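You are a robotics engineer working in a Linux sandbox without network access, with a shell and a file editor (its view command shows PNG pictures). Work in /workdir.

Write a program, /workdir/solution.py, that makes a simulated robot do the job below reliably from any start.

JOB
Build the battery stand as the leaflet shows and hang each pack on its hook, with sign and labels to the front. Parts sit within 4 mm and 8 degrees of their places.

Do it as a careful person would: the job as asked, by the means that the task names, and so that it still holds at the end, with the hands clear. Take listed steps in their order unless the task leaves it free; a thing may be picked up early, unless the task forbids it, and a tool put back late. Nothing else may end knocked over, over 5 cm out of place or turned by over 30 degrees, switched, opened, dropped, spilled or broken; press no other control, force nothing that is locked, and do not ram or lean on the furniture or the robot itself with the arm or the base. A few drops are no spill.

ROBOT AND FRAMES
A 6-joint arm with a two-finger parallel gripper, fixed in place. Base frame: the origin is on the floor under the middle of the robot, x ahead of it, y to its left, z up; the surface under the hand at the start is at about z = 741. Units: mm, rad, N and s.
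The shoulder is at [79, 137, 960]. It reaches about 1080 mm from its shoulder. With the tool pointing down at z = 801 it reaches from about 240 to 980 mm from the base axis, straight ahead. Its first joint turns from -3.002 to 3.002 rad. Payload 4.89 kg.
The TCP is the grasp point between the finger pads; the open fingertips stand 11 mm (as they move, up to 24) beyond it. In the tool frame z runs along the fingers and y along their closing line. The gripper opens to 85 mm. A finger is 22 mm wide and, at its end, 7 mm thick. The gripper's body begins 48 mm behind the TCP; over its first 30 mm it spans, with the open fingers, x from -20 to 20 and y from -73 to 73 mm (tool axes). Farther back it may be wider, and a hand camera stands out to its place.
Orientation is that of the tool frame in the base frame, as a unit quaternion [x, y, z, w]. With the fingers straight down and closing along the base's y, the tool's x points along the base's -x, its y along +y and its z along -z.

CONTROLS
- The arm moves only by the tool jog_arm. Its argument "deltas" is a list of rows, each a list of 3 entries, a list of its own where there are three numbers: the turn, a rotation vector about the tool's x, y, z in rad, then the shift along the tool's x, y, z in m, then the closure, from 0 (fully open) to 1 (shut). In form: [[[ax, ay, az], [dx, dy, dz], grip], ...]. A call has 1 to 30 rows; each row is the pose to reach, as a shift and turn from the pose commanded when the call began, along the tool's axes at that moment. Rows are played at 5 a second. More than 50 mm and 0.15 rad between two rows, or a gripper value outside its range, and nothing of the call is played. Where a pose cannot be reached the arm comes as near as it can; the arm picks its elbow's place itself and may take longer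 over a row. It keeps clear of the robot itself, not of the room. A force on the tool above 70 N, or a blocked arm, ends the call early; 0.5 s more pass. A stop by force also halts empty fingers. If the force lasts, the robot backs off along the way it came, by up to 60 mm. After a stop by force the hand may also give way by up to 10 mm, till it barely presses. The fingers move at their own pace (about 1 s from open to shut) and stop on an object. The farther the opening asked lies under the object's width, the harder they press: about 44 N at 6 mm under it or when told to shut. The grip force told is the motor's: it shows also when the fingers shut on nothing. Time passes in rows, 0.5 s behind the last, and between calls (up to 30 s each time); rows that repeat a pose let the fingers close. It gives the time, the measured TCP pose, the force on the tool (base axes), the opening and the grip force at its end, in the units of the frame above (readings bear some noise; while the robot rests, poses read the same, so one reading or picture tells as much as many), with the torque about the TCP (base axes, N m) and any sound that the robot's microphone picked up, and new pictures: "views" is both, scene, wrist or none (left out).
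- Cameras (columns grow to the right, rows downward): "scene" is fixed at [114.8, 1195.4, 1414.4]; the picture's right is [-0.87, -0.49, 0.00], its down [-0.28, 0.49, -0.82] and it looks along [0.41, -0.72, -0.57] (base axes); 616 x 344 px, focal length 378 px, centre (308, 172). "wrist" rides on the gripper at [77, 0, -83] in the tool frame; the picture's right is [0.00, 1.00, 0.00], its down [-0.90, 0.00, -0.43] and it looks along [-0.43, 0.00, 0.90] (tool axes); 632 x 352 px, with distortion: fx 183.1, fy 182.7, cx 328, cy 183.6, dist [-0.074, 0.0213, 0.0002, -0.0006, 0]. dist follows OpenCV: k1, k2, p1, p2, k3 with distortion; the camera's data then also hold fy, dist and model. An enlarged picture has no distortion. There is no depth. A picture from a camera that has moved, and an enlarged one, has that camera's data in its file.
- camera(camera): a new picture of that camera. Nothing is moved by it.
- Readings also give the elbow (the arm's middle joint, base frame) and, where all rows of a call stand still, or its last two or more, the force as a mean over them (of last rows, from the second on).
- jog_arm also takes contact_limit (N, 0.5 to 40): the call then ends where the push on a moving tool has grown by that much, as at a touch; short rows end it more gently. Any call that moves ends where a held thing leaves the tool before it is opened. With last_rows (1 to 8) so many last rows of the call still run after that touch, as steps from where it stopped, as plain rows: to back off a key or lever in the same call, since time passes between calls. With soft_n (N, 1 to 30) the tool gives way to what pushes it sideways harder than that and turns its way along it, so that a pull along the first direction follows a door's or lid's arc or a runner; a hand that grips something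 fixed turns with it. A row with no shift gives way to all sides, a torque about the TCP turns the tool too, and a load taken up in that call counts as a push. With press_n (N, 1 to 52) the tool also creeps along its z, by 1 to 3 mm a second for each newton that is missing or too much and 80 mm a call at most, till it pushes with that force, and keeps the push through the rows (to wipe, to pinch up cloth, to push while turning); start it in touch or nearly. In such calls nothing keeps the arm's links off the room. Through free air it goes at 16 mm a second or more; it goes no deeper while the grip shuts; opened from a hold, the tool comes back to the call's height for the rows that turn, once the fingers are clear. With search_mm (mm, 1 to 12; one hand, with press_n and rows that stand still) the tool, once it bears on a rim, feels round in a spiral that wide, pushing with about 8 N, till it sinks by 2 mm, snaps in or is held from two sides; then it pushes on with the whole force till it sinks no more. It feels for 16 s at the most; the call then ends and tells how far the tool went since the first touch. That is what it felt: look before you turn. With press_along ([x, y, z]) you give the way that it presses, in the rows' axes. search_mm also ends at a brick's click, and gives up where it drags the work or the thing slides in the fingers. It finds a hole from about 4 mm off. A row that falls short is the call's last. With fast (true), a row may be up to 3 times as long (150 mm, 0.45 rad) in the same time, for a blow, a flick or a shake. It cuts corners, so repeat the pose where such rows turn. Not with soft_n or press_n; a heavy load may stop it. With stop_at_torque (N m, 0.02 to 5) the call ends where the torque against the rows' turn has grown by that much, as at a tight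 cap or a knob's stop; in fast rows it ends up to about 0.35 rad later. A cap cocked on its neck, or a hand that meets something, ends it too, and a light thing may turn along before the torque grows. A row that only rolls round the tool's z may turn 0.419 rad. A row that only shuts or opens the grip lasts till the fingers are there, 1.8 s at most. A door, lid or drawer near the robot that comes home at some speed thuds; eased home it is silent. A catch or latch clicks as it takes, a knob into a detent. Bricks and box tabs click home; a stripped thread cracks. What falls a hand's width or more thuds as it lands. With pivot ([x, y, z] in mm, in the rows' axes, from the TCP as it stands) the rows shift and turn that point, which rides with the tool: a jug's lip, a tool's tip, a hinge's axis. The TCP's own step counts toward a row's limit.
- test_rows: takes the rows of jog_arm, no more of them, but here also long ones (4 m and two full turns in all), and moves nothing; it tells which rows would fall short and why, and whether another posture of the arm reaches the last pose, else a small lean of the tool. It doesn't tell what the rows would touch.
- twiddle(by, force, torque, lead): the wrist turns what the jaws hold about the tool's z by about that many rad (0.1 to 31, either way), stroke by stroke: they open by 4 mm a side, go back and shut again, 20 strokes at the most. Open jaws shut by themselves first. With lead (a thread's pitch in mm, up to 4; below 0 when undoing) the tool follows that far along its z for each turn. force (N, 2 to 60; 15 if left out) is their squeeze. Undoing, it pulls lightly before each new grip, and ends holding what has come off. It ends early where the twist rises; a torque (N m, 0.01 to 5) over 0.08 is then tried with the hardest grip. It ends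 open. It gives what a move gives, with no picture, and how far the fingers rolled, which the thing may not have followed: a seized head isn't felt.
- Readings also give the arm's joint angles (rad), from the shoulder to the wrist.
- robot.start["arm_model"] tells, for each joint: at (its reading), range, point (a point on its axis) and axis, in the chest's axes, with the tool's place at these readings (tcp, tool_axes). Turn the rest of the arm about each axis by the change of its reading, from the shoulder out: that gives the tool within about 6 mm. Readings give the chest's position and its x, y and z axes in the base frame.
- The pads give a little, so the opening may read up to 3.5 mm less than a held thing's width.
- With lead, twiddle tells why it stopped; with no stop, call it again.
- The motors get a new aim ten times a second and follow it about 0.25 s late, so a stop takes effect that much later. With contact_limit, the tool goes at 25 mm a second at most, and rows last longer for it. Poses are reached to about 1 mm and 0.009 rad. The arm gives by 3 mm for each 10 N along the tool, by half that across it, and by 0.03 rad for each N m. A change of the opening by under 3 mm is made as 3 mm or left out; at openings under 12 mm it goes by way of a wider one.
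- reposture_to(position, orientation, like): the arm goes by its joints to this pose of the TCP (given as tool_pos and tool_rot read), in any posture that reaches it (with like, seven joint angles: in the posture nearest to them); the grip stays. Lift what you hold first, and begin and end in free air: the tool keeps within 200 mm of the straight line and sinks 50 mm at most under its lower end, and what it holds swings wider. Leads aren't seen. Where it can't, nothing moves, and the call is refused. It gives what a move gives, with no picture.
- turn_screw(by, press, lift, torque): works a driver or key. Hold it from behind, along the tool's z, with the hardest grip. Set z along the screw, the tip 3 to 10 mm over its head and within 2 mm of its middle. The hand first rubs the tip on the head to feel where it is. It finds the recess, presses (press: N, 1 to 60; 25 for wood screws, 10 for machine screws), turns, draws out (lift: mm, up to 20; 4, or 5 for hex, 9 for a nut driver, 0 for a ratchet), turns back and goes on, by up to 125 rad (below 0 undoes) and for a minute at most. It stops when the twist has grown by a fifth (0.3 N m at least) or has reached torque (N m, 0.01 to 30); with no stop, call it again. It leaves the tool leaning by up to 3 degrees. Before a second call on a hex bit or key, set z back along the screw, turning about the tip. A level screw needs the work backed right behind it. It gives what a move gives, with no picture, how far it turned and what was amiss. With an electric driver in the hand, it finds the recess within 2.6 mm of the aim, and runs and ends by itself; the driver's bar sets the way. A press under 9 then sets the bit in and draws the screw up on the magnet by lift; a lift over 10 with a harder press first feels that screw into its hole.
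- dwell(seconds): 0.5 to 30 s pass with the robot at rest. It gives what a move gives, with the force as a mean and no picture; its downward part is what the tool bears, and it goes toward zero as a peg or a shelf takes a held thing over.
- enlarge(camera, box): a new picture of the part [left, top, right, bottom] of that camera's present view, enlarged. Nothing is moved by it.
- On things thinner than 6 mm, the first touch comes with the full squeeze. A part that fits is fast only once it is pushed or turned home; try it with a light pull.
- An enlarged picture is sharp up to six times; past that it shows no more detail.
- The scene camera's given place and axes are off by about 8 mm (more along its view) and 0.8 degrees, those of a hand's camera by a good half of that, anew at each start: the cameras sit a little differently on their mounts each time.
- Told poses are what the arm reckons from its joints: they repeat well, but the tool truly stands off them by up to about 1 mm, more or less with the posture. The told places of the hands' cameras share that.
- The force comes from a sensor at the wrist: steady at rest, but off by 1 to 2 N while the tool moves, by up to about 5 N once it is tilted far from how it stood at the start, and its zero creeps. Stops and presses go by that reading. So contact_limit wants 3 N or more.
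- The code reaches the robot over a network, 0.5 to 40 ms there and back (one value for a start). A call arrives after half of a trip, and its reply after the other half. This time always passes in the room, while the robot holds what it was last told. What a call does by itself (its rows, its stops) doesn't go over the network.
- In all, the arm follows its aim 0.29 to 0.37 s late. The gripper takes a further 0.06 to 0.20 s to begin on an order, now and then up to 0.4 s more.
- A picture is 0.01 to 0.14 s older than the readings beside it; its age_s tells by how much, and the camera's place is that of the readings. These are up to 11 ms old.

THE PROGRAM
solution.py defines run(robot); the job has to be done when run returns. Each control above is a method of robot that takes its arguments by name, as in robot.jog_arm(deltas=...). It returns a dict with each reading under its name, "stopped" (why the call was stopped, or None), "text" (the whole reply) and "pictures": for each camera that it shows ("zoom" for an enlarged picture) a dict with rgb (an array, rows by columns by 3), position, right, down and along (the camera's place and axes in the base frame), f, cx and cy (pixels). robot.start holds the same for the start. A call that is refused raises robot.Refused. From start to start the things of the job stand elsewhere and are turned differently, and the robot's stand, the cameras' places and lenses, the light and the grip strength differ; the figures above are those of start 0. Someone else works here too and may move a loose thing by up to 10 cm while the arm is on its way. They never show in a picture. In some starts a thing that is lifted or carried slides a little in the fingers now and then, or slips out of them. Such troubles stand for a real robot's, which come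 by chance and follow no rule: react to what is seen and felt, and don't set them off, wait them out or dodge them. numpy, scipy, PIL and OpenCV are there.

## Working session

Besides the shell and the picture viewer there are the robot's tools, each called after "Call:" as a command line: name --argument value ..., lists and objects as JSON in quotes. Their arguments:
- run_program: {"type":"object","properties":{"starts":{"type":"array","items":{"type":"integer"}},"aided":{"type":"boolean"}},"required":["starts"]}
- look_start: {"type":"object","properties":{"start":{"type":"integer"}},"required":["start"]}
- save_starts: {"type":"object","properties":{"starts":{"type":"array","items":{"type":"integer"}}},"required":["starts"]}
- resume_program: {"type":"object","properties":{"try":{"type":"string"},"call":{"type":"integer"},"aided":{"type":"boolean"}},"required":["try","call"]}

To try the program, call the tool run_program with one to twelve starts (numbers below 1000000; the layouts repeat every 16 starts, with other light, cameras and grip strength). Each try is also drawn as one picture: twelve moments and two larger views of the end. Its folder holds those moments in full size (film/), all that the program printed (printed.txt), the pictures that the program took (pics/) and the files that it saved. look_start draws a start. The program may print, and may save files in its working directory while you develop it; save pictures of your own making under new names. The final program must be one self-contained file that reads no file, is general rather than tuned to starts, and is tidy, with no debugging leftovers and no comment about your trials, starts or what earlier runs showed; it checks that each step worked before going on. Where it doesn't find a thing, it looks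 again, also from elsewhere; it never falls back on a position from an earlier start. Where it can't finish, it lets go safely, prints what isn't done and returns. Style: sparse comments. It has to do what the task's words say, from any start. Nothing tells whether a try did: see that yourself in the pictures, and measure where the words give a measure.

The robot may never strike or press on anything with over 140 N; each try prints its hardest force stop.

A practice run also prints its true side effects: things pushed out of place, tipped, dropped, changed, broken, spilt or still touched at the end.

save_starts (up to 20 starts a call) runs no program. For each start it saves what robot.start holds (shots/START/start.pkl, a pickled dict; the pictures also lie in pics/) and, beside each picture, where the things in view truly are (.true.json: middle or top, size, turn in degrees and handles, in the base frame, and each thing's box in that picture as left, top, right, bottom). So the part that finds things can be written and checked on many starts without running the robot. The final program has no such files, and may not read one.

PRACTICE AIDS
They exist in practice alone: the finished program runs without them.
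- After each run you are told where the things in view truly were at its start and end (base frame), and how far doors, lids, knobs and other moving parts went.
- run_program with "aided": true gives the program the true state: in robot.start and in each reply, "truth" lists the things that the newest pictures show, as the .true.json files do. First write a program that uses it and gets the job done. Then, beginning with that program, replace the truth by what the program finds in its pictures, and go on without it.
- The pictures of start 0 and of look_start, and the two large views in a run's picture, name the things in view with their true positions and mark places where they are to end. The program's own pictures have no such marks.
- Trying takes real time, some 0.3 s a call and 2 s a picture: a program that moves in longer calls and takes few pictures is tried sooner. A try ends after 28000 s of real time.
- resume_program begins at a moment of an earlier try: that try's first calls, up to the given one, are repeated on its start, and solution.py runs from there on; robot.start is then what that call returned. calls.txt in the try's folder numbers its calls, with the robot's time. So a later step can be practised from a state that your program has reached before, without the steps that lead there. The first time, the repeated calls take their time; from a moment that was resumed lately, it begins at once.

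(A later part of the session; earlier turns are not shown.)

```bash
cd /workdir && cat src/f_arm.py src/g_observer.py src/g_survey.py
```

```text
# ---------------------------------------------------------------- moving

class Chain:
    """The arm's kinematics, for choosing poses that it can reach."""

    def __init__(self, start):
        model = start["arm_model"]
        chest = pose(start["chest position"], np.array(start["chest axes"]).T)
        used = [i for i, axis in enumerate(model["axis"]) if any(axis)]
        self.home = np.array(model["at"])[used]
        self.range = np.array(model["range"])[used]
        self.points = apply(chest, np.array(model["point"])[used])
        self.axes = unit(np.array(model["axis"])[used] @ chest[:3, :3].T)
        self.tool = tool_pose(start)

    def forward(self, q):
        """The tool's pose, and each joint's axis and a point on it."""
        R, t = np.eye(3), np.zeros(3)
        axes, points = [], []
        for axis, point, angle in zip(self.axes, self.points, q - self.home):
            axes.append(R @ axis)
            points.append(R @ point + t)
            R = R @ cv2.Rodrigues(axis * angle)[0]
            t = points[-1] - R @ point
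        return pose(t, R) @ self.tool, np.array(axes), np.array(points)

    def links(self, q):
        """The bulk of the forearm and the wrist."""
        _, axes, points = self.forward(q)
        ends = [*points[2:5], points[5] - 100 * axes[5]]
        boxes = []
        for a, b, before, beyond in zip(ends, ends[1:], (50, 45, 40), (35, 55, 55)):
            along = unit(b - a)
            frame = upright(a, heading(along)) @ turn(-Y * np.arcsin(along[2]))
            boxes.append(Box((-before, norm(b - a) + beyond), 42, 42, frame=frame))
        return Solids.of(boxes)

    def bearing(self, point):
        return heading(point - self.points[0])

    def joints(self, T, margin=0.25):
        """Joint angles for a tool pose in the starting posture, or None."""
        q = self.home.copy()
        q[0] += wrap(self.bearing(apply(T, -300 * Z)) - self.bearing(self.tool[:3, 3]))
        plumb = turn(swing(T[:3, 2], -Z)) @ T
        q[5] += heading(self.forward(q)[0][:3, :3].T @ plumb[:3, 0])
        for _ in range(25):
            now, axes, points = self.forward(q)
            error = np.r_[(T - now)[:3, 3] / 300, turn_of(T @ inv(now))]
            if norm(error) < 2e-3:
                q[5] = wrap(q[5])
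                room = np.minimum(q - self.range[:, 0], self.range[:, 1] - q)
                good = room[:5].min() > margin and room[5] > margin / 3 and abs(np.sin(q[4])) > 0.15 + margin
                return q if good else None
            jacobian = np.hstack([np.cross(axes, now[:3, 3] - points) / 300, axes]).T
            step = np.linalg.solve(jacobian.T @ jacobian + 1e-3 * np.eye(6), jacobian.T @ error)
            q += step / max(1, norm(step) / 0.6)
        return None

    def line(self, A, B, step=40.0, angle=0.13):
        """Poses on the straight way from A to B, rolling the way that the wrist allows."""
        leans = [swing(-Z, T[:3, 2]) for T in (A, B)]
        yaws = [heading(-(turn(-v) @ T)[:3, 0]) for v, T in zip(leans, (A, B))]
        roll = wrap(yaws[1] - yaws[0])
        if abs(roll) > 0.15 or norm((B - A)[:3, 3]) > 60:
            qa, qb = self.joints(A, -0.1), self.joints(B, -0.1)
            if qa is not None and qb is not None:
                allowed = (qb[0] - qa[0]) - (qb[5] - qa[5])
                roll = allowed + wrap(roll - allowed)
        sweep = abs(roll) + norm(leans[1] - leans[0])
        count = int(np.ceil(max(norm((B - A)[:3, 3]) / step, sweep / angle, 1)))
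        return [pose(A[:3, 3] + k * (B - A)[:3, 3]) @ turn(leans[0] + k * (leans[1] - leans[0]))
                @ hand((0, 0, 0), yaws[0] + k * roll) for k in np.arange(1, count + 1) / count]


def tool_pose(reply):
    return pose(reply["tool_pos"], Rotation.from_quat(reply["tool_rot"]).as_matrix())


class Mover:
    """Moves the tool, and what it holds, clear of the things that it knows."""

    def __init__(self, robot):
        self.robot = robot
        self.chain = Chain(robot.start)
        self.table = Part("table", TABLE, shift(z=TABLE_HEIGHT))
        self.parts = [self.table, Part("pedestal", PEDESTAL)]
        self.held = self.hold = None
        self.closure = 0.0
        self.read(robot.start)
        self.aim = self.tool.copy()

    def read(self, reply):
        self.tool = tool_pose(reply)
        self.angles = np.delete(reply["joint angles"], 2)
        self.width = reply["grip_width"]
        self.force = np.array(reply.get("mean force", reply["contact_force"]))
        if self.held:
            self.held.T = self.tool @ self.hold

    def anchor(self, T):
        """Takes T for the commanded pose, as far as the readings bear that out."""
        self.aim = T.copy()
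        if norm((T - self.tool)[:3, 3]) > 1.2:
            self.aim[:3, 3] = self.tool[:3, 3]
        if norm(turn_of(T @ inv(self.tool))) > 0.014:
            self.aim[:3, :3] = self.tool[:3, :3]

    def play(self, poses, **options):
        """Runs through the poses; returns why it was stopped, or None."""
        for first in range(0, len(poses), 30):
            chunk, before = poses[first:first + 30], self.width
            steps = [inv(self.aim) @ T for T in chunk]
            rows = [[turn_of(D).tolist(), (D[:3, 3] / 1000).tolist(), self.closure] for D in steps]
            reply = self.robot.jog_arm(deltas=rows, **options)
            self.read(reply)
            stopped = reply["stopped"]
            if not stopped and norm((chunk[-1] - self.tool)[:3, 3]) > 12:
                stopped = "the arm fell short"
            self.anchor(chunk[-1])
            if self.held and (self.width < 0.4 * before or "left the tool" in (stopped or "")):
                part, self.held = self.held, None
                part.lost = True
                raise Trouble(f"the {part.name} slipped out of the fingers")
            if stopped:
                return stopped
        return None

    def move(self, T, step=40.0, **options):
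        return self.play(self.chain.line(self.aim, T, step) + [T], **options)

    def grip(self, width):
        self.closure = float(np.clip(1 - width / 85, 0, 1))
        self.play([self.aim])

    def weigh(self):
        self.play([self.aim] * 7)
        return self.force

    def settle(self, T, point):
        """Corrects the aim until this point of the tool's frame reads as it should at pose T."""
        for _ in range(4):
            error, twist = apply(T, point) - apply(self.tool, point), turn_of(T @ inv(self.tool))
            aim = self.aim.copy()
            if np.abs(twist).max() > 0.007:
                aim[:3, :3] = turn(0.7 * twist)[:3, :3] @ aim[:3, :3]
                error = (T - self.tool)[:3, 3]
            elif np.abs(error).max() < 0.55:
                break
            self.play([pose(np.clip(0.9 * error, -2, 2) * (np.abs(error) > 0.45)) @ aim] * 2)
        self.anchor(T)

    def things(self, *skip):
        return sum((p.solids for p in self.parts if not (p.lost or p is self.held or p in skip)), Solids())

    def load(self):
        """The hand and what it holds, with room for that to slide, in the tool's frame."""
        carried = self.held.shape.solids.moved(self.hold, self.held.scale) if self.held else Solids()
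        return gripper(self.width) + carried + carried.moved(shift(z=15))

    def clearance(self, T, things, load, margin=0.25):
        """The room around the arm and its load at a tool pose; far below zero if out of reach."""
        q = self.chain.joints(T, margin)
        return -np.inf if q is None else (load.moved(T) + self.chain.links(q)).gap(things)

    def raised(self, T, z):
        """The pose at height z, drawn in until it is within reach."""
        T = shift(z=z - T[2, 3]) @ T
        for _ in range(12):
            if self.chain.joints(T, 0.2) is not None:
                break
            T = pose(-20 * direction(self.chain.bearing(T[:3, 3]), np.pi / 2)) @ T
        return T

    def route(self, B):
        """The poses of a free way to B, or None."""
        A, things, load = self.aim, self.things(), self.load()
        ends = [(T[:3, 3], max(self.clearance(T, things, load, -0.1), least)) for T, least in ((A, -20), (B, 0))]

        def free(T, wanted):
            need = min(wanted, *(room - 1.5 + 0.3 * max(0, norm(T[:3, 3] - at) - 45) for at, room in ends))
            return self.clearance(T, things, load, 0.1) > need

        for wanted, rise in itertools.product((18, 5), (None, 0, 30, 60, 100, 140, 190, 240, 300)):
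            via = [] if rise is None else [self.raised(T, max(A[2, 3], B[2, 3]) + rise) for T in (A, B)]
            legs = list(zip([A] + via, via + [B]))
            if all(free(T, wanted) for a, b in legs for T in self.chain.line(a, b, 20, 0.2)):
                return [T for a, b in legs for T in self.chain.line(a, b) + [b]] + [B]
        return None

    def go(self, B, route=None):
        route = route or self.route(B)
        stopped = self.play(route) if route else "there is no free way for the arm"
        if stopped:
            raise Trouble(stopped)


# ---------------------------------------------------------------- looking

class Observer(Mover):
    """Takes pictures and keeps the model of the things true to them."""
    GRAIN = 0.3

    def __init__(self, robot):
        super().__init__(robot)
        self.mounts = {"wrist": Mount(), "scene": Mount()}

    def zoom(self, camera, box, most=np.inf):
        picture = self.robot.enlarge(camera=camera, box=[float(v) for v in box])["pictures"]["zoom"]
        cover = gripper(self.width).moved(self.tool) + self.chain.links(self.angles)
        return Shot(picture, self.mounts[camera], cover, most)

    def look(self, points, camera="wrist", margin=8):
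        """An enlarged picture of the points, and of the margin around them, from where the camera is."""
        lens = self.robot.start["pictures"][camera]
        told = self.tool @ CAMERA if camera == "wrist" else camera_pose(lens)
        q = apply(inv(told @ self.mounts[camera].T), (points[:, None] + margin * CUBE).reshape(-1, 3))
        rays = np.c_[np.clip(q[:, :2] / np.maximum(q[:, 2:], 5), -2, 2), np.ones(len(q))]
        matrix = np.array([[lens["f"], 0, lens["cx"]], [0, lens["f"], lens["cy"]], [0, 0, 1]])
        pixels = cv2.projectPoints(rays, 0 * X, 0 * X, matrix, np.array(lens.get("dist", np.zeros(5))))[0][:, 0]
        size = np.array(lens["rgb"].shape[1::-1])
        low, high = np.clip(pixels.min(axis=0), 0, size), np.clip(pixels.max(axis=0), 0, size)
        half = np.maximum((high - low) / 2, size / 11.8)
        middle = np.clip((low + high) / 2, half, size - half)
        return self.zoom(camera, [*(middle - half), *(middle + half)], max(q[:, 2].mean(), 80) / self.GRAIN)

    def view(self, points, toward, distance=220, skip=()):
        """Brings the hand's camera to see the points, from as near the direction `toward` as it can."""
        centre = (points.min(axis=0) + points.max(axis=0)) / 2
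        distance = max(distance, 2 * norm(points - centre).max())
        things, load, screens = self.things(), self.load(), self.things(self.table, *skip)
        options = []
        for azimuth, tilt, far in itertools.product(range(0, 360, 30), (10, 22, 35, 48), (1, 1.35)):
            back = direction(heading(toward) + azimuth * DEG, tilt * DEG)
            eye = centre + back * distance * far
            cost = norm(back - toward) + 0.3 * far + 0.7 * screens.hide(points, eye).mean()
            for roll in range(0, 360, 45):
                T = (pose(eye) @ turn(swing(Z, back)) @ hand((0, 0, 0), heading(back) + roll * DEG, -10 * DEG)
                     @ pose(-CAMERA[:3, 3]))
                x, y, z = (apply(inv(T), points) - CAMERA[:3, 3]).T
                missed = ((x < -0.58 * z) | (x > 0.33 * z) | (np.abs(y) > 1.2 * z)).mean()
                options.append((cost + 1.5 * missed + 0.2 * lean(T) + 0.05 * norm(T[:3, 0] - self.aim[:3, 0]), T))
        for _, T in sorted(options, key=lambda option: option[0]):
            route = self.clearance(T, things, load) > 22 and self.route(T)
            if route:
                return self.go(T, route)
        raise Trouble("the camera can't get a view")

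    def tour(self, points, azimuths, tilt=35, distance=220, skip=(), front=None):
        """Stops at views of the points from these azimuths, in degrees from the front or the robot's side."""
        centre = points.mean(axis=0)
        front = heading(self.chain.points[0] - centre if front is None else front)
        ways = [direction(front + azimuth * DEG, tilt * DEG) for azimuth in azimuths]
        for toward in sorted(ways, key=lambda way: way @ (centre - self.tool[:3, 3])):
            yield self.view(points, toward, distance, skip)

    def screens(self, part):
        return sum((p.solids for p in self.parts if p.shape.painted and not p.lost and p is not part), Solids())

    def riders(self, part):
        return [p for p in self.parts if p.base is part]

    def update(self, part, T):
        """Moves a part of the model, with all that stands in it."""
        for rider in self.riders(part):
            self.update(rider, T @ inv(part.T) @ rider.T)
        part.T = T

    def match(self, part, T, shots, room, search=True):
        """The score and pose of the best fit of the part near pose T."""
        guess = part.placed(T)
        return fit([(guess, shot) for shot in shots], {guess: room}, self.screens(part), search), guess.T

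    def confirm(self, part):
        """Whether the part is still in its place, as seen from where the camera is; refines its pose."""
        shot, room = self.look(part.corners, margin=12), slack(part.shape)
        score, T = self.match(part, part.T, [shot], 1.5 * room)
        sight = unit(part.centre - shot.T[:3, 3])
        if score < 0.8 * part.shape.least or norm(np.cross(sight, part.placed(T).centre - part.centre)) > 3.5:
            return False
        self.update(part, self.match(part, part.T, part.shots + [shot] * 2, 0.5 * room)[1])
        return True

    def measure(self, *parts):
        """Fits the parts to new pictures; returns those that are not where they were thought to be."""
        points = np.vstack([part.corners for part in parts])
        last = parts[-1]
        front = None if last.shape.twin or last.shape.level or last.T[2, 2] < 0.9 else -last.T[:3, 1]
        views = [[self.look(part.corners, margin=14) for part in parts]
                 for _ in self.tour(points, (-50, 50), skip=parts, front=front)]
        missing = []
        for part, shots in zip(parts, zip(*views)):
            part.shots = list(shots)
            score, T = self.match(part, part.T, shots, slack(part.shape))
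            if score > part.shape.least and markings(part.placed(T), shots, self.screens(part)) > -0.1:
                self.update(part, T)
            else:
                missing.append(part)
        return missing

    def locate(self, *parts):
        """Makes sure of where the parts are, wherever that may be."""
        known = [part for part in parts if not part.lost]
        missing = self.measure(*known) if known else []
        bases = {part.base for part in missing} - {None}
        if bases:
            for base in bases:
                self.locate(base)
            missing = self.measure(*missing)
        for part in parts:
            if part.lost or part in missing:
                self.find(part)

    def floor(self, point):
        return np.r_[point[:2], self.table.T[2, 3]]

    def family(self, part):
        return [part] + [p for rider in self.riders(part) for p in self.family(rider)]

    def find(self, part):
        """Searches the table for a part, beginning where it was last."""
        family = self.family(part)
        for member in family:
            member.lost = True
        for centre in [part.centre] + [p.centre for p in self.parts if p.shape.level and p is not part]:
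            centre = self.floor(centre)
            shots = [self.look(ring(centre, 230)) for _ in self.tour(ring(centre, 160), (-120, 0, 120), 25, 380)]
            visited = []
            for _, lead in search(part, shots, self.things(), centre, 260):
                if len(visited) < 2 and all(norm(lead.centre - spot) > 30 for spot in visited):
                    visited.append(lead.centre)
                    if self.examine(part, lead):
                        for member in family:
                            member.lost = False
                        part.base = None
                        return
        raise Trouble(f"the {part.name} is nowhere to be seen")

    def examine(self, part, lead):
        """Looks closely where the part seems to lie, and takes its pose if it is there."""
        shape, radius = part.shape, norm(part.shape.size) / 2 + 25
        points = np.vstack([ring(lead.centre, 0.7 * radius), lead.corners])
        part.shots = [self.look(points, margin=20) for _ in self.tour(points, (-120, 0, 120))]
        guesses = [lead] + [guess for _, guess in search(part, part.shots, self.things(), self.floor(lead.centre), radius)]
        best = lead.T
        for _ in range(2):
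            fits = [self.match(part, guess.T, part.shots, slack(shape)) for guess in guesses]
            score, best = max(fits, key=lambda f: f[0] + 0.3 * markings(part.placed(f[1]), part.shots, self.screens(part)))
            middle = pose(shape.centre * part.scale)
            guesses = [part.placed(best @ middle @ Q @ inv(middle)) for Q in QUARTER_TURNS
                       if np.allclose(np.abs(apply(Q, shape.size)), shape.size) and (Q[2, 2] == 1 or not shape.level)]
        if score > shape.least:
            self.update(part, best)
        return score > shape.least


class Surveyor(Observer):
    """Finds the foot, the boards and the cameras' true poses before the work begins."""

    def lookout(self, bearing):
        self.go(hand(np.r_[self.chain.points[0, :2], 1110] + 490 * direction(bearing, 90 * DEG), bearing, 10 * DEG))

    def panorama(self, bearing):
        self.lookout(bearing)
        return self.look(ring(self.floor(self.chain.points[0] + 620 * direction(bearing, 90 * DEG)), 450))

    def sight_fingers(self):
        """Sets the hand's camera by how it sees the open fingers."""
        fingers, mount = Part("fingers", OPEN_FINGERS, self.tool), self.mounts["wrist"]
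        points = OPEN_FINGERS.points
        groups = [points] + [points[s * points[:, 1] > 30] for s in SIDES]
        sightings = [(fingers, self.look(fingers.world(group), margin=16)) for group in groups]
        fits = []
        for y, z in itertools.product((-4, 4), range(-12, 13, 6)):
            mount.T = shift(0, y, z)
            fit(sightings[:1], {mount: leeway(4, 3, 3, 0.5, 0.5, 0.5)})
            fits.append((fit(sightings, {mount: leeway(1, 1, 1, 0.3, 0.3, 0.3)}), mount.T))
        mount.T = max(fits, key=lambda f: f[0])[1]
        return sightings

    def spot(self, part, looks, shots, centre, radius, doubt):
        """Searches the shots for a level part; `looks` is its shape with all that it carries."""
        fits = []
        for merit, guess in search(part, shots, self.things(part), centre, radius, doubt):
            for T in (guess.T, guess.T @ FLIP):
                found = Part(part.name, looks, T, guess.scale)
                room = leeway(2, 2, 1.5, 0, 0, 1, 0.004)
                score = fit([(found, shot) for shot in shots], {found: room}, self.screens(part))
                fits.append((score + merit, score, found))
        _, score, found = max(fits, key=lambda f: f[0])
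        return found if score > looks.least else None

    def spot_foot(self):
        first = self.chain.bearing(self.tool[:3, 3])
        for bearing in (first, 0, 0.6, -0.6, 1.2, -1.2):
            shot = self.panorama(bearing)
            foot = self.spot(Part("foot", FOOT, scale=0.96), FOOT, [shot], self.floor(self.tool[:3, 3]), 700, 14)
            if foot:
                return foot
        raise Trouble("the foot is nowhere to be seen")

    def spot_board(self, shape, foot, shots):
        boxes = [box.moved(pose(spot)) for _, kind, spot in RACKS[shape] for box in kind.boxes]
        looks = Shape(shape.boxes + boxes, shape.least, level=True)
        for offsets in ((), (-50, 50), (-15, 15)):
            shots += [self.panorama(self.chain.bearing(foot.centre) + offset * DEG) for offset in offsets]
            board = self.spot(Part("board", shape, scale=foot.scale), looks, shots, foot.T[:3, 3], 550, 2)
            if board:
                return board
        raise Trouble("a parts board is nowhere to be seen")

    def calibrate(self, foot, fingers, shots):
        """Fits the foot and the hand's camera to each other, in views from all round."""
        mount, sightings = self.mounts["wrist"], [(foot, shot) for shot in shots]
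        fit(sightings, {foot: leeway(3, 3, 3, 0, 0, 1, 0.005), mount: leeway(0.5, 0.5, 0.3, 0.4, 0.4, 0.1)})
        fit(fingers * 6 + sightings,
            {foot: leeway(1, 1, 1, 0, 0, 0.5, 0.005), mount: leeway(0.7, 0.7, 0.5, 0.3, 0.3, 0.1)})
        self.table.T = shift(z=foot.T[2, 3])
        if min(self.match(foot, foot.T, [shot], 0.2 * slack(FOOT), False)[0] for shot in shots) < FOOT.least:
            raise Trouble("the views of the foot don't agree")

    def circle(self, foot):
        """Pictures of the foot with the hand turned three ways."""
        bearing = self.chain.bearing(foot.centre)
        for yaw, tilt in ((-85, 5), (0, 30), (85, 5)):
            poses = (hand(foot.centre, bearing + share * yaw * DEG, tilt * DEG)
                     @ pose(-CAMERA[:3, 3] - distance * direction(np.pi, 10 * DEG))
                     for share in (1, 0.7, 0.4) for distance in (300, 350, 400))
            things, load = self.things(), self.load()
            self.go(next((T for T in poses if self.clearance(T, things, load) > 25), self.aim))
            yield self.look(foot.corners, margin=20)

    def survey(self):
        """Returns the foot; the other parts go into the model where their boards should hold them."""
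        self.parts = [part for part in self.parts if part.shape in (TABLE, PEDESTAL)]
        self.lookout(self.chain.bearing(self.tool[:3, 3]))
        fingers = self.sight_fingers()
        foot = self.spot_foot()
        self.parts.append(foot)
        shots, close = [], []
        for offset in (-28, 0, 28):
            shots.append(self.panorama(self.chain.bearing(foot.centre) + offset * DEG))
            close.append(self.look(foot.corners, margin=45))
        again = self.spot(foot, FOOT, close, self.floor(foot.centre), 150, 14)
        if not again:
            raise Trouble("the foot is not where it seemed to be")
        foot.T, foot.scale = again.T, again.scale
        self.calibrate(foot, fingers, close)
        boards = {}
        for shape in RACKS:
            boards[shape] = self.spot_board(shape, foot, shots)
            self.parts.append(boards[shape])
            if shape is FRAME_BOARD:
                self.parts.append(Part("leaflet", LEAFLET, boards[shape].T))
        a, b = (board.T for board in boards.values())
        line = (b - a)[:3, 3] * np.sign((b - a)[:3, 3] @ a[:3, 0])
        self.parts.append(Part("wall", WALL, upright((a + b)[:3, 3] / 2, heading(line))))
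        self.calibrate(foot, fingers, close + list(self.circle(foot)))
        for board in boards.values():
            board.scale = foot.scale
            T = pose(self.floor(board.T[:3, 3]), board.T[:3, :3])
            board.T = self.match(board, T, shots, 2 * slack(board.shape))[1]
        self.sight_scene([foot, *boards.values()])
        for shape, board in boards.items():
            board.shape = shape
            self.parts += [Part(name, kind, board.at(*spot), foot.scale, board) for name, kind, spot in RACKS[shape]]
        self.sort_packs(shots)
        return foot

    def sight_scene(self, parts):
        """Sets the fixed camera by how it sees these parts."""
        mount = self.mounts["scene"]
        wide = self.look(np.vstack([part.corners for part in parts]), "scene", 50)
        fit([(part, wide) for part in parts], {mount: leeway(6, 6, 12, 0.7, 0.7, 0.7)})
        fit([(part, self.look(part.corners, "scene", 20)) for part in parts], {mount: leeway(2, 2, 4, 0.1, 0.1, 0.2)})

    def sort_packs(self, shots):
        """Tells by their colours which pack stands in which pocket."""
        packs = [part for part in self.parts if part.shape in PACKS.values()]

        def likeness(pack, T):
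            seen = [colours(pack.placed(T), Box(18, (-1.5, -1.5), (25, 88)), shot, Solids()) for shot in shots]
            return sum(np.median(tint(rgb, pack.shape.paints[0])) for rgb in seen if rgb is not None)

        order = max(itertools.permutations(pack.T for pack in packs), key=lambda poses: sum(map(likeness, packs, poses)))
        for pack, T in zip(packs, order):
            pack.T = T
```

```bash
cd /workdir && cat src/h_handler.py src/i_builder.py
```

```text
# ---------------------------------------------------------------- handling

class Handler(Surveyor):
    """Grips parts, carries them and puts them down."""
    PAD = np.array(list(itertools.product(range(-10, 11, 4), SIDES, (-1, -3, -5, -7, -9, -12, -16, -20))))

    def plan(self, part, start, goal, pinches):
        """The best grip for taking the part from start to goal, or None.

        A grip is the part's pose (for a twin, maybe turned round), the tool's pose in it, and the width."""
        options, starts = [], [start, start @ FLIP] if part.shape.twin else [start]
        for (rank, (axis, width, spot)), angle, side in itertools.product(enumerate(pinches), range(48), SIDES):
            y = side * np.eye(3)[axis]
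            z = turn(y * angle * 7.5 * DEG)[:3, (axis + 1) % 3]
            G = pose(np.array(spot) * part.scale, np.c_[np.cross(y, z), y, z]) @ shift(z=-fingertip(width))
            for T in starts:
                a, b = lean(T @ G), lean(goal @ G)
                if a < 65 * DEG and b < 95 * DEG:
                    blind = max(0, spot[0] * G[0, 0])
                    options.append((a * a + b * b + 0.05 * rank + 0.016 * blind, T, G, width * part.scale))
        things, best, grip = self.things(part), np.inf, None
        for cost, T, G, width in sorted(options, key=lambda option: option[0]):
            if cost >= best:
                break
            joints = [self.chain.joints(shift(z=z) @ place @ G) for place in (T, goal) for z in (0, 70)]
            if any(q is None for q in joints):
                continue
            G, touch = self.deepest(part, G, width, (T, goal), things)
            a, b = joints[0][5], joints[2][5]
            if touch >= 4:
                cost += 0.02 * (abs(a) + abs(b) + abs(a - b)) + 8 / touch
                if cost < best:
                    best, grip = cost, (T, G, width)
        return grip

    def deepest(self, part, G, width, places, things):
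        """The grip, pushed on as far as there is room at all places, and how much of a pad then touches."""
        body = part.shape.solids.moved(np.eye(4), part.scale)
        bulk = gripper(width) + sum((gripper(width + 14).moved(shift(z=-z)) for z in (0, 25, 50, 70)), Solids())
        for depth in np.arange(10, -12, -1.5):
            H = G @ shift(z=depth)
            if (gripper(width + 2).moved(H).gap(body, 2) > 0.5
                    and all(bulk.moved(T @ H).gap(things, 2) > 1 for T in places)):
                if min(self.clearance(T @ H, things, Solids()) for T in places) < 8:
                    break
                pads = self.PAD * (1, width / 2 - 0.3, 1) + Z * fingertip(width)
                return H, body.contain(apply(H, pads)).sum() / 2
        return G, 0

    def take(self, part, T, G, width):
        """Closes the fingers on the part with this grip, and lifts it."""
        part.T = T
        self.grip(width + 14)
        self.go(T @ G @ shift(z=-70))
        if not self.confirm(part):
            self.grip(85)
            self.locate(part)
            if norm(part.corners - part.placed(T).corners).max() > 5:
                raise Trouble(f"the {part.name} has moved")
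            self.grip(width + 14)
            self.go(part.T @ G @ shift(z=-70))
        T = part.T @ G
        self.move(T @ shift(z=-55))
        if not self.move(T @ shift(z=-2), 5, contact_limit=8):
            self.settle(T, 15 * Z)
        elif norm((T - self.tool)[:3, 3]) > 5:
            raise Trouble(f"something is in the way of the {part.name}")
        self.grip(0)
        self.play([self.aim] * 2)
        if not max(width - 3.5, 1) < self.width < width + 2.5:
            part.lost = True
            raise Trouble(f"the fingers missed the {part.name}")
        hold = inv(self.tool) @ part.T
        pads = shift(z=fingertip(width) - 8)
        hold = pads @ turn(swing(hold[:3, :3] @ G[:3, 1], Y)) @ inv(pads) @ hold
        self.held, self.hold, part.base = part, shift(y=-(hold @ G)[1, 3]) @ hold, None
        if self.move(shift(z=50) @ self.aim, 5, contact_limit=15):
            self.release()
            raise Trouble(f"the {part.name} is caught")

    def regauge(self):
        """Sees how the held part sits in the fingers now: as before, slid down, or turned between them."""
        part, scene, closing = self.held, self.mounts["scene"], self.tool[:3, 1]
        shots = [self.look(part.corners, camera, 20) for camera in self.mounts]
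        across = unit(np.cross(Z, closing))
        down = np.cross(across, closing)
        pads = inv(part.T) @ pose(apply(self.tool, Z * (fingertip(self.width) - 10)), np.c_[across, closing, down])
        straight, turned = leeway(0.3, 0.4, 0.7, 0.2, 0.25, 0.2, frame=pads), leeway(1, 0.4, 2, 0.2, 5, 0.2, frame=pads)
        cases = ([(slide, straight, 0.02 * (slide != 0)) for slide in range(-6, 31, 2)]
                 + [(slide, turned, 0.045) for slide in (0, 6, 14, 22)] + [(0, 0.4 * turned, 0.02)])
        fits, others, calibrated = [], self.screens(part), scene.T
        for slide, room, handicap in cases:
            guess = part.placed(pose(slide * down) @ part.T)
            score = fit([(guess, shot) for shot in shots], {guess: room, scene: leeway(1, 1)}, others, trust=0.2)
            fits.append((score - handicap, guess.T))
            scene.T = calibrated
        part.T = max(fits, key=lambda f: f[0])[1]
        self.hold = inv(self.tool) @ part.T

    def lower(self, height):
        """Lowers the held part until it bears on something; returns how far above the height that is."""
        for limit in (5, 9):
            way = max(self.held.T[2, 3] - height, 0)
            steps = np.r_[np.arange(1.5, min(way, 8), 1.5), np.arange(9, way - 1, 3), way + np.arange(7)]
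            stopped = self.play([shift(z=-z) @ self.aim for z in steps], contact_limit=limit)
            left = self.held.T[2, 3] - height
            if not stopped or left < 2.5 or way - left < 9:
                break
        return left

    def release(self):
        """Lets go, backs off and opens the hand."""
        self.held = None
        if self.closure == 1:
            self.grip(self.width + 12)
        self.play([self.aim @ shift(z=-z) for z in (0, 5, 15, 30, 50, 70, 70)])
        self.grip(85)

    def rests(self, part, facing):
        """Poses in which the part can lie on a free spot of the table, the most upright first."""
        anchors = [p.world((0, y, 0)) for p in self.parts if p.shape.level for y in (-50, 150)]
        spots = np.array([self.floor(a + share * (b - a))
                          for a, b in itertools.combinations(anchors, 2) for share in (0.3, 0.5, 0.7)])
        room = np.minimum(self.things(part, self.table).distances(spots).min(axis=0), 130)
        spots = spots[np.argsort(0.1 * norm(spots[:, :2]) - room)[:3]]
        for Q, spot in itertools.product(QUARTER_TURNS, spots):
            corners = part.placed(Q).solids.corners()
            low = corners[:, 2].min()
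            if 12 * np.ptp(corners[corners[:, 2] < low + 0.5, :2], axis=0).min() > np.ptp(corners[:, 2]):
                yield upright(spot - low * Z, heading(facing[:3, 0])) @ Q

    def put_down(self, rest):
        self.go(shift(z=35) @ rest @ inv(self.hold))
        self.regauge()
        self.move(shift(z=15) @ rest @ inv(self.hold), 5, contact_limit=5)
        self.lower(rest[2, 3])
        self.release()

    def put_aside(self):
        """Puts the held part down on the table, in any way that the grip allows."""
        things = self.things()
        for rest in self.rests(self.held, self.held.T):
            if self.clearance(rest @ inv(self.hold), things, gripper(self.width + 12)) > 0:
                return self.put_down(rest)
        raise Trouble(f"there is nowhere to put the {self.held.name}")

    def restage(self, part, goal, pinches):
        """Lays a part that can't be taken straight to its goal so that it lies better."""
        options = []
        for rest in self.rests(part, goal):
            grip = self.plan(part, part.T, rest, part.shape.pinches)
            if grip and self.plan(part, rest, goal, pinches):
                options.insert(0, (grip, rest))
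                break
            if grip:
                options.append((grip, rest))
        if not options:
            raise Trouble(f"the fingers can't get at the {part.name}")
        grip, rest = options[0]
        self.take(part, *grip)
        self.put_down(rest)


# ---------------------------------------------------------------- building

class Step:
    """A part, the parts that carry it, and its place on them as a function of their present poses.

    depth: how far it is lowered into them; a pack, which is threaded on, has none."""

    def __init__(self, part, supports, place, depth=0):
        self.part, self.supports, self.place, self.depth = part, supports, place, depth * part.scale
        self.pinches = part.shape.pinches if depth else part.shape.pinches[:2]
        self.checked, self.tries = False, 0

    def sits(self, mm, degrees):
        part, goal = self.part, self.place()
        turns = [norm(turn_of(inv(T) @ part.T)) for T in ([goal, goal @ FLIP] if part.shape.twin else [goal])]
        return not part.lost and norm(part.centre - part.placed(goal).centre) < mm and min(turns) < degrees * DEG


def leaflet(foot, parts):
    """The steps in the leaflet's order: posts, cross bar, hooks, packs, sign."""
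    posts, (bar,), hooks, (sign,) = ([p for p in parts if p.shape is shape] for shape in (POST, BAR, HOOK, SIGN))
    packs = [next(p for p in parts if p.shape is shape) for shape in PACKS.values()]

    def facing(at, line):
        return upright(at, heading(line * np.sign(line @ foot.T[:3, 0])))

    def in_forks(z):
        a, b = (post.world((0, 0, 170)) for post in posts)
        return facing((a + b) / 2, b - a) @ shift(z=(z - 170) * foot.scale)

    def on_bar(x):
        return facing(bar.world((0, 0, 22)), bar.T[:3, 0]) @ pose(np.array([x, 0, -20]) * foot.scale)

    def on_peg(hook, spot=PEG[-1] - 3 * Z):
        return facing(hook.world(spot), hook.T[:3, 0]) @ pose(-HOLE * foot.scale)

    sockets = sorted((-100, 100), key=lambda x: -norm(foot.world((x, 30, 0)) - sign.centre))
    place = functools.partial
    return ([Step(post, [foot], place(foot.at, x, 30, 12), 38) for post, x in zip(posts, sockets)]
            + [Step(bar, posts, place(in_forks, 137), 38)]
            + [Step(hook, [bar], place(on_bar, x), 20) for hook, x in zip(hooks, HOOK_PLACES.values())]
            + [Step(pack, [hook], place(on_peg, hook)) for pack, hook in zip(packs, hooks)]
            + [Step(sign, posts, place(in_forks, 159), 16)])


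class Builder(Handler):
    """Works through the leaflet, checking each step and doing it again where need be."""
    TRIES = 8
    OFFSETS = [(0, 0), (0, 1), (0, -1), (1, 0), (-1, 0), (1, 1.5), (-1, -1.5), (-1, 1.5), (1, -1.5)]

    def __init__(self, robot):
        super().__init__(robot)
        self.foot, self.steps = None, []

    def pending(self):
        return [step for step in self.steps if not (step.checked and step.sits(12, 20))]

    def approach(self, step):
        """Brings the held part near its place, and makes sure of how both stand."""
        stops = [shift(z=step.depth + 30)] if step.depth else [shift(0, -55, 120), shift(0, -55, 7)]
        for stop in stops:
            self.go(step.place() @ stop @ inv(self.hold))
            eye = (self.tool @ CAMERA)[:3, 3]
            if not self.confirm(min(step.supports, key=lambda part: norm(part.centre - eye))):
                self.locate(*step.supports)
                if self.pending()[0] is not step:
                    raise Trouble("the stand has come apart")
                self.go(step.place() @ stop @ inv(self.hold))
        self.regauge()

    def insert(self, step, x, y):
        """Lowers the held part into its supports; returns whether it went home."""
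        goal = step.place() @ shift(1.2 * x, 1.2 * y)
        T = shift(z=step.depth + 3) @ goal @ inv(self.hold)
        self.move(shift(z=12) @ T, 10)
        if not self.move(T, 3, contact_limit=5):
            self.settle(T, self.hold[:3, 3])
            left = self.lower(goal[2, 3])
            if left < 3:
                return True
            if left < step.depth - 6:
                self.regauge()
                if step.sits(5 if step.tries < 2 else step.depth, 4):
                    return True
        self.move(shift(z=T[2, 3] + 25 - self.aim[2, 3]) @ self.aim, 5)
        return False

    def hang(self, step, x, z):
        """Threads the held pack onto its peg; returns whether the peg then bears it."""
        poses = [step.place(spot) @ shift(3 * x, 0, 3 * z) @ inv(self.hold) for spot in PEG]
        hole, along = apply(self.hold, HOLE * self.held.scale), step.place()[:3, 1]
        way_back = [self.aim]
        self.move(poses[0], 5)
        free = self.weigh()
        for T in poses:
            if self.move(T, 3, contact_limit=4) or abs((self.weigh() - free) @ along) > 2:
                break
            self.settle(T, hole)
            way_back.insert(0, T)
        else:
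            for _ in range(8):
                self.play([shift(z=-1) @ self.aim])
                if (self.weigh() - free)[2] > 1.2:
                    return True
        for T in way_back:
            self.move(T, 3)
        return False

    def check(self, step):
        self.locate(*step.supports, step.part)
        step.checked = step.sits(4, 8)
        if step.checked:
            step.part.base = step.supports[0] if len(step.supports) == 1 else self.foot

    def perform(self, step):
        part = step.part
        if self.held and (self.held is not part or step.tries % 3 == 0):
            self.put_aside()
        self.locate(*step.supports)
        if self.pending()[0] is not step:
            raise Trouble("the stand has come apart")
        if not self.held:
            self.locate(part)
            if step.sits(4, 8):
                return self.check(step)
            grip = self.plan(part, part.T, step.place(), step.pinches)
            if not grip:
                return self.restage(part, step.place(), step.pinches)
            self.take(part, *grip)
        self.approach(step)
        for offset in self.OFFSETS[:1 + 4 * step.tries]:
            if self.clearance(step.place() @ inv(self.hold), self.things(), gripper(self.width), 0.1) < -1:
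                self.put_aside()
                raise Trouble(f"the {part.name} has turned in the fingers")
            if (self.insert if step.depth else self.hang)(step, *offset):
                self.release()
                part.T, part.base = step.place(), self.foot
                return self.check(step)
            self.regauge()
        raise Trouble(f"the {part.name} won't go into its place")

    def inspect(self):
        """Looks at every part of the finished stand."""
        self.locate(self.foot, *(step.part for step in self.steps))

    def build(self):
        for attempt in range(3):
            try:
                self.foot = self.survey()
                break
            except Trouble as trouble:
                if attempt == 2:
                    raise
                print(f"Looking again: {trouble}.")
        self.steps = leaflet(self.foot, self.parts)
        while self.pending():
            step = self.pending()[0]
            step.tries += 1
            if step.tries > self.TRIES:
                raise Trouble(f"the {step.part.name} could not be fitted")
            try:
                self.perform(step)
                if not self.pending():
                    self.inspect()
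            except Trouble as trouble:
                print(f"Trying again: {trouble}.")
                if self.closure and not self.held:
                    self.release()

    def stand_clear(self):
        try:
            if self.held:
                self.put_aside()
            self.lookout(self.chain.bearing(self.tool[:3, 3]))
        except Trouble:
            self.release()


def run(robot):
    builder = Builder(robot)
    try:
        builder.build()
        print("The stand is built and the packs hang on their hooks.")
    except (Trouble, robot.Refused) as trouble:
        undone = ", ".join(step.part.name for step in builder.pending()) or "everything"
        print(f"Stopped: {trouble}. Not done: {undone}.")
    builder.stand_clear()
```

```bash
cd /workdir && cat dev/lib.py dev/log.py dev/phantom.py dev/ed.py dev/odd.sh dev/span.sh; ls runs; df -h . | tail -1
```

```text
import glob, pickle, sys, time, os
from PIL import Image
for _f in sorted(glob.glob('/workdir/src/*.py')): exec(compile(open(_f).read(),_f,'exec'))
np.set_printoptions(precision=2,suppress=True,linewidth=170)
def draw(shot,parts,others=(),k=1,crop=None):
    im=cv2.resize((255*(shot.rgb.clip(0,255)/255)**.75).astype(np.uint8),None,fx=k,fy=k,interpolation=cv2.INTER_CUBIC)
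    for part in parts:
        e=Edges(part,shot,part.solids+(others or Solids())+shot.cover)
        if not e.count: continue
        e.measure(4); pl,m=e.nearest(np.zeros(e.count),1.)
        for p,w in zip(e.pixels,m):
            cv2.circle(im,tuple(np.rint(((p+.5)*k-.5)*16).astype(int)),12,(0,255,0) if w>.4 else (255,0,255),-1,cv2.LINE_AA,4)
    return im
def tile(ims,cols,name='tmp/a.png',sc=1):
    h=max(i.shape[0] for i in ims); w=max(i.shape[1] for i in ims); rows=(len(ims)+cols-1)//cols
    M=np.zeros((h*rows,w*cols,3),np.uint8)
    for k,i in enumerate(ims): M[k//cols*h:k//cols*h+i.shape[0],k%cols*w:k%cols*w+i.shape[1]]=i
    if sc!=1: M=cv2.resize(M,None,fx=sc,fy=sc,interpolation=cv2.INTER_AREA)
    Image.fromarray(M).save('/workdir/'+name)
def show(T): return f'{T[:3,3]} {turn_of(T)/DEG}'
def merit(sights,others,width):
    tot=0;n=0
    for part,shot in sights:
        e=Edges(part,shot,part.solids+(others or Solids())+shot.cover)
        if e.count:
            e.measure(int(3*width+1)); tot+=e.nearest(np.zeros(e.count),width)[1]@e.weight; n+=e.weight.sum()
    return tot/max(n,1)
def tune(make,P,sets,refit,plan=((3,2.),(1.5,1.5),(.6,1.),(.4,1.))):
    def put(Q):
        sh=make(**Q)
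        for sights,_ in sets:
            for part,_ in sights: part.shape=sh
    for span,width in plan:
        for k in P:
            xs=P[k]+np.linspace(-span,span,9); ys=[]
            for x in xs:
                put({**P,k:x}); ys.append(np.mean([merit(s,o,width) for s,o in sets]))
            P[k]=round(float(xs[np.argmax(ndimage.gaussian_filter1d(ys,.7,mode='nearest'))]),2)
        put(P); r=refit()
    print(P,r)
    return P
def grid(im,u0,u1,v0,v1,k,st=5):
    im=np.ascontiguousarray(im); o=im.copy()
    for u in range(int(np.ceil(u0/st))*st,int(u1),st):
        x=int((u-u0)*k); cv2.line(o,(x,0),(x,9999),(255,0,0) if u%(2*st) else (0,0,255),1)
        if u%(2*st)==0: cv2.putText(im,str(u),(x+2,12),0,.4,(0,0,0),1)
    for v in range(int(np.ceil(v0/st))*st,int(v1),st):
        y=int((v1-v)*k); cv2.line(o,(0,y),(9999,y),(255,0,0) if v%(2*st) else (0,0,255),1)
        if v%(2*st)==0: cv2.putText(im,str(v),(2,y-2),0,.4,(0,0,0),1)
    return cv2.addWeighted(im,.7,o,.3,0)
def ortho(shot,O,U,V,u0,u1,v0,v1,k,st=5):
    u,v=np.meshgrid(np.arange(u0,u1,1/k),np.arange(v1,v0,-1/k))
    im=shot.sample(shot.project(O+u[...,None]*U+v[...,None]*V)).astype(np.uint8)
    return grid(im,u0,u1,v0,v1,k,st)
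SH={'table':TABLE,'pedestal':PEDESTAL,'foot':FOOT,'sign':SIGN,'cross bar':BAR,'bar':BAR,'post':POST,'hook':HOOK,'fb':FRAME_BOARD,'hb':HOOK_BOARD,'leaflet':LEAFLET,'wall':WALL,**{c+' pack':PACKS[c] for c in PACKS}}
NAMES={'post':'forked post','cross bar':'cross bar','sign':'header sign','hook':'display hook','foot':'stand foot','fb':'frame parts board','hb':'hook and battery board',**{c+' pack':'battery pack' for c in PACKS}}
def load_old(f):
    L=pickle.load(open(f,'rb'))
    for r in L:
        m=Mount(); m.T=r['mount']; r['shot']=Shot(r['pic'],m,Solids(*r['cover']),r['most']); ps=[]
        for n,k,T,sc,lost in r['parts']:
            p=Part(n,PACKS[k] if k else SH[n],T,sc); p.lost=lost; p.key=k; ps.append(p)
        r['parts']=ps
    return L
SETS=[f for f in sorted(glob.glob('/workdir/runs/01[12]_*/data.pkl')) if os.path.getsize(f)>1e5]
class Run:
    def __init__(s,d):
        s.d=d=d if d.startswith('/') else '/workdir/runs/'+d; s.name=d.split('/')[-1].replace('_start','/')
        s.log,s.events=pickle.load(open(d+'/data.pkl','rb')); s.files=sorted(glob.glob(d+'/pics/*_zoom.png'),key=lambda f:int(f.split('/')[-1].split('_')[0]))
    def rgb(s,n):
        r=s.log[n]
        return cv2.imdecode(r['jpg'],1) if 'jpg' in r else np.array(Image.open(s.files[n]).convert('RGB'))
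    def shot(s,n,mounts):
        r=s.log[n]; x=Shot({**r['pic'],'rgb':s.rgb(n)},mounts[r['camera']],Solids(*r['cover']),r['most']); x.truth=r['truth']; x.n=n; return x
    def state(s,e):
        B=Builder.__new__(Builder); B.parts=[]
        for n,T,sc,lost in e['parts']:
            p=Part(n,SH[n],T,sc); p.lost=lost; B.parts.append(p)
        B.table=B.parts[0]; B.mounts={}
        for k,T in e['mounts'].items(): B.mounts[k]=Mount(); B.mounts[k].T=T
        r=s.log[min(e['first'],len(s.log)-1)]; B.tool=e.get('tool',r['tool']); B.width=e.get('width',r['width']); B.aim=B.tool
        B.held=None if e['held'] is None else B.parts[e['held']]
        if B.held: B.hold=inv(B.tool)@B.held.T
        B.shot=lambda n:s.shot(n,B.mounts); it=itertools.count(e['first'])
        B.look=lambda *a,**k:B.shot(next(it)); B.view=B.go=lambda *a,**k:None; B.tour=lambda p,az,*a,**k:az
        return B
    def kind(s,*k): return [e for e in s.events if e['kind'] in k]
def runs(pat): return [Run(os.path.dirname(f)) for p in pat.split(',') for f in sorted(glob.glob(f'/workdir/runs/{p}*/data.pkl'))]
def true_of(p,shots):
    ts=[t for x in shots for t in x.truth if t['name']==NAMES[p.name]]
    return min(ts,key=lambda t:norm(p.centre-t['centre'])) if ts else None
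def label(im,t):
    im=np.ascontiguousarray(im); cv2.putText(im,t,(3,14),0,.45,(0,0,0),3); cv2.putText(im,t,(3,14),0,.45,(255,255,0),1); return im
def fitto(im,w,h):
    k=min(w/im.shape[1],h/im.shape[0]); return cv2.resize(im,None,fx=k,fy=k,interpolation=cv2.INTER_AREA if k<1 else cv2.INTER_CUBIC)


import pickle, time, traceback
np.set_printoptions(precision=1,suppress=True,linewidth=200)
NAMES={'post':'forked post','cross bar':'cross bar','sign':'header sign','hook':'display hook','foot':'stand foot',**{c+' pack':'battery pack' for c in PACKS}}
def show(T): return f'{T[:3,3]}{turn_of(T)/DEG}'
def snap(p):
    n=p.name if p.name!='board' else ('fb' if p.shape.size[0]>260 else 'hb')
    return (n,p.T.copy(),p.scale,p.lost)
Plain=Builder
class Builder(Plain):
    def __init__(s,robot):
        super().__init__(robot); s.log=[]; s.events=[]; s.truth=robot.start.get('truth',[]); s.calls=0; s.last={}
        global ME; ME=s
    def say(s,*a): print(f'[{s.calls}]',*a)
    def read(s,reply):
        super().read(reply); s.calls=getattr(s,'calls',0)+1; s.last=reply
        if reply['stopped'] and 'as much as was asked' not in reply['stopped']: s.say('STOPPED',reply['stopped'],s.force)
        for k in reply:
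            if 'sound' in k or 'heard' in k: s.say('SOUND',k,reply[k])
    def zoom(s,camera,box,most=np.inf):
        o=s.robot.enlarge(camera=camera,box=[float(v) for v in box]); pic=o['pictures']['zoom']; s.calls+=1
        cover=gripper(s.width).moved(s.tool)+s.chain.links(s.angles)
        x=Shot(pic,s.mounts[camera],cover,most); x.n=len(s.log); x.truth=s.truth=o.get('truth',[])
        s.log.append(dict(camera=camera,pic={k:v for k,v in pic.items() if k!='rgb'},most=most,cover=(cover.frames,cover.halves),truth=s.truth,tool=s.tool.copy(),width=s.width,call=s.calls))
        return x
    def err(s,p,shots=None):
        truth=[t for r in s.log[-(shots or 2):] for t in r['truth']]
        ts=[t for t in truth if t['name']==NAMES.get(p.name) or p.name=='board' and 'board' in t['name']]
        if not ts: return ''
        t=min(ts,key=lambda t:norm(p.centre-t['centre'])); e=(p.centre-t['centre'])@p.T[:3,:3]
        return f'ERR {e} yaw {wrap(2*(heading(p.T[:3,0])-t["yaw"]*DEG))/DEG/2:.1f} tilt {np.arccos(min(1,p.T[2,2]))/DEG:.1f}/{t["tilt"]}'+(' BIG' if norm(e)>2.5 else '')
    def event(s,kind,**kw):
        e=dict(kind=kind,first=len(s.log),parts=[snap(p) for p in s.parts],mounts={k:m.T.copy() for k,m in s.mounts.items()},held=s.parts.index(s.held) if s.held else None,call=s.calls,tool=s.tool.copy(),width=s.width,**kw)
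        s.events.append(e); s.scores=[]; return e
    def match(s,part,T,shots,room,search=True,**kw):
        r=super().match(part,T,shots,room,search,**kw); getattr(s,'scores',[]).append((part,r[0])); return r
    def measure(s,*parts):
        e=s.event('measure',index=[s.parts.index(p) for p in parts]); T0=[p.T for p in parts]
        r=super().measure(*parts); e['shots']=[[x.n for x in p.shots] for p in parts]; e['after']=[p.T for p in parts]
        for p,T in zip(parts,T0):
            s.say('measure',p.name,'%.2f'%max(v for q,v in s.scores if q is p),'MISSING' if p in r else show(inv(T)@p.T),s.err(p,2*len(parts)),'mark %.2f'%markings(p,p.shots,s.screens(p)) if p.shape.marks else '')
        return r
    def confirm(s,p):
        e=s.event('confirm',index=s.parts.index(p),shots=[x.n for x in p.shots]); T=p.T; r=super().confirm(p); e['after']=p.T
        s.say('confirm',p.name,'%.2f'%s.scores[0][1],show(inv(T)@p.T) if r else 'FAILED',s.err(p)); return r
    def regauge(s):
        p=s.held; e=s.event('regauge',index=s.parts.index(p)); T=p.T; t=time.process_time(); super().regauge(); e['after']=p.T
        s.say('regauge',p.name,show(inv(T)@p.T),s.err(p),'w',s.width,s.last['gripper_force'],'%.1fs'%(time.process_time()-t))
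    def find(s,p):
        s.event('find',index=s.parts.index(p)); s.say('FIND',p.name,p.centre); super().find(p)
    def examine(s,p,lead):
        s.event('examine',index=s.parts.index(p),lead=lead.T); r=super().examine(p,lead)
        s.say('EXAMINE',p.name,lead.centre,r,'%.2f'%max(v for _,v in s.scores),s.err(p if r else lead,3)); return r
    def spot(s,part,*a):
        s.event('spot'); r=super().spot(part,*a); s.say('spot',part.name,r and (r.centre,round(r.scale,3),s.err(r,9),'%.2f'%s.match(r,r.T,a[1],slack(r.shape),False)[0])); return r
    def sight_fingers(s):
        s.event('fingers'); r=super().sight_fingers(); m=s.mounts['wrist']; s.say('fingers',show(m.T),'%.2f'%fit(r,{m:leeway(.01)},search=False)); return r
    def calibrate(s,foot,fingers,shots):
        s.event('calibrate',shots=[x.n for x in shots])
        try: super().calibrate(foot,fingers,shots)
        finally: s.say('calibrate',show(s.mounts['wrist'].T),'%.4f'%foot.scale,[t['size'][0]/244 for t in s.truth if t['name']=='stand foot'][:1],s.err(foot),[round(float(v),2) for _,v in s.scores])
    def sight_scene(s,parts):
        s.event('scene'); super().sight_scene(parts); s.say('scene',show(s.mounts['scene'].T))
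    def take(s,part,T,G,width):
        s.say('take',part.name,show(G),'lean %.0f'%(lean(T@G)/DEG)); super().take(part,T,G,width); s.say('  took',s.width,s.last['gripper_force'],s.force)
    def lower(s,h):
        r=super().lower(h); s.say('  lower left %.1f'%r,s.force,s.last['moment'],'JAM' if r>3 else ''); return r
    def weigh(s):
        r=super().weigh(); s.weighs.append(r); return r
    weighs=[]
    def hang(s,step,x,z):
        s.weighs=[]; r=super().hang(step,x,z); s.say('  hang',x,z,r or 'MISSED',*[(w-s.weighs[0])@step.place()[:3,:3] for w in s.weighs[1:]]); return r
    def restage(s,p,*a): s.say('RESTAGE',p.name); super().restage(p,*a)
    def put_aside(s): s.say('ASIDE'); super().put_aside()
    def check(s,step):
        super().check(step); s.say('check',step.part.name,step.checked or 'OFF',(step.part.centre-step.part.placed(step.place()).centre)@s.foot.T[:3,:3])
    def perform(s,step):
        s.say('=====',step.part.name,step.tries,'t',s.last['clock']); super().perform(step)
    def inspect(s):
        s.say('===== inspect'); super().inspect()
plain_run=run
def run(robot):
    try: plain_run(robot)
    except Exception: print('CRASH',traceback.format_exc())
    pickle.dump((ME.log,ME.events),open('data.pkl','wb'))
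    print('\n'*3000)


Logged=Builder
class Builder(Logged):
    def match(s,part,T,shots,room,search=True,**kw):
        r=super().match(part,T,shots,room,search,**kw)
        if s.events[-1]['kind'] in('measure','examine','confirm') and part.name in NAMES:
            c=part.placed(r[1]).centre
            ok=any(t['name']==NAMES[part.name] and norm(c-t['centre'])<(8 if len(shots)==1 else 4) and abs(np.arccos(min(1,r[1][2,2]))/DEG-t['tilt'])<20 for x in shots for t in x.truth)
            return r[0]+.5*ok,r[1]
        return r
    def ghost(s,part,T):
        g=part.placed(T); e=s.event('ghost',index=s.parts.index(part),T=T)
        front=None if g.shape.twin else -T[:3,1]
        shots=[s.look(g.corners,margin=14) for _ in s.tour(g.corners,(-50,50),front=front)]; e['shots']=[x.n for x in shots]
        s.say('ghost',part.name,'%.2f'%s.match(g,T,shots,slack(g.shape))[0])
    def perform(s,step):
        T=step.part.T
        if step.tries==1: s.ghost(step.part,step.place())
        super().perform(step)
        if step.tries==1 and step.checked: s.ghost(step.part,T)
def sub(f,a,b,n=1):
    f='/workdir/src/'+f if '/' not in f else f
    s=open(f).read(); assert s.count(a)>=1,(f,a); assert n==0 or s.count(a)==1,('many',f,a); open(f,'w').write(s.replace(a,b))
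def between(f,a,b,new):
    f='/workdir/src/'+f if '/' not in f else f
    s=open(f).read(); i=s.index(a); j=s.index(b,i+1) if b else len(s); open(f,'w').write(s[:i]+new+s[j:])
#!/bin/bash
# usage: odd.sh run [lines]
grep -v '^$' /workdir/runs/$1/printed.txt | sed 's/  */ /g; s/ yaw [-0-9.]*//' | cut -c1-150 | grep -E 'FAILED|MISSING|Trying|Looking|FIND|EXAM|Stopped|RESTAGE|ASIDE|JAM|MISSED|OFF|CRASH|STOPPED|SOUND|Error|built' | head -${2:-14}
#!/bin/bash
# usage: span.sh run from to
grep -v '^$' /workdir/runs/$1/printed.txt | sed 's/  */ /g; s/\[ /[/g' | awk -v a=$2 -v b=$3 '{if(match($0,/^\[[0-9]+\]/)) n=substr($0,2,RLENGTH-2)+0; if(n>=a&&n<=b) print}' | cut -c1-175
002_start1
003_start0
004_start0
006_start12
007_start1
007_start12
007_start28
007_start3
008_start12
009_start0
009_start12
010_start1
010_start10
010_start11
010_start16
010_start2
010_start3
010_start4
010_start5
010_start6
010_start7
010_start8
010_start9
011_start5
012_start11
012_start13
012_start2
012_start28
012_start3
012_start8
012_start9
013_start1
013_start2
014_start0
014_start12
014_start13
014_start14
014_start15
014_start2
014_start3
014_start4
014_start6
014_start7
014_start9
/dev/vda        252G  3.3G   78G   4% /
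```

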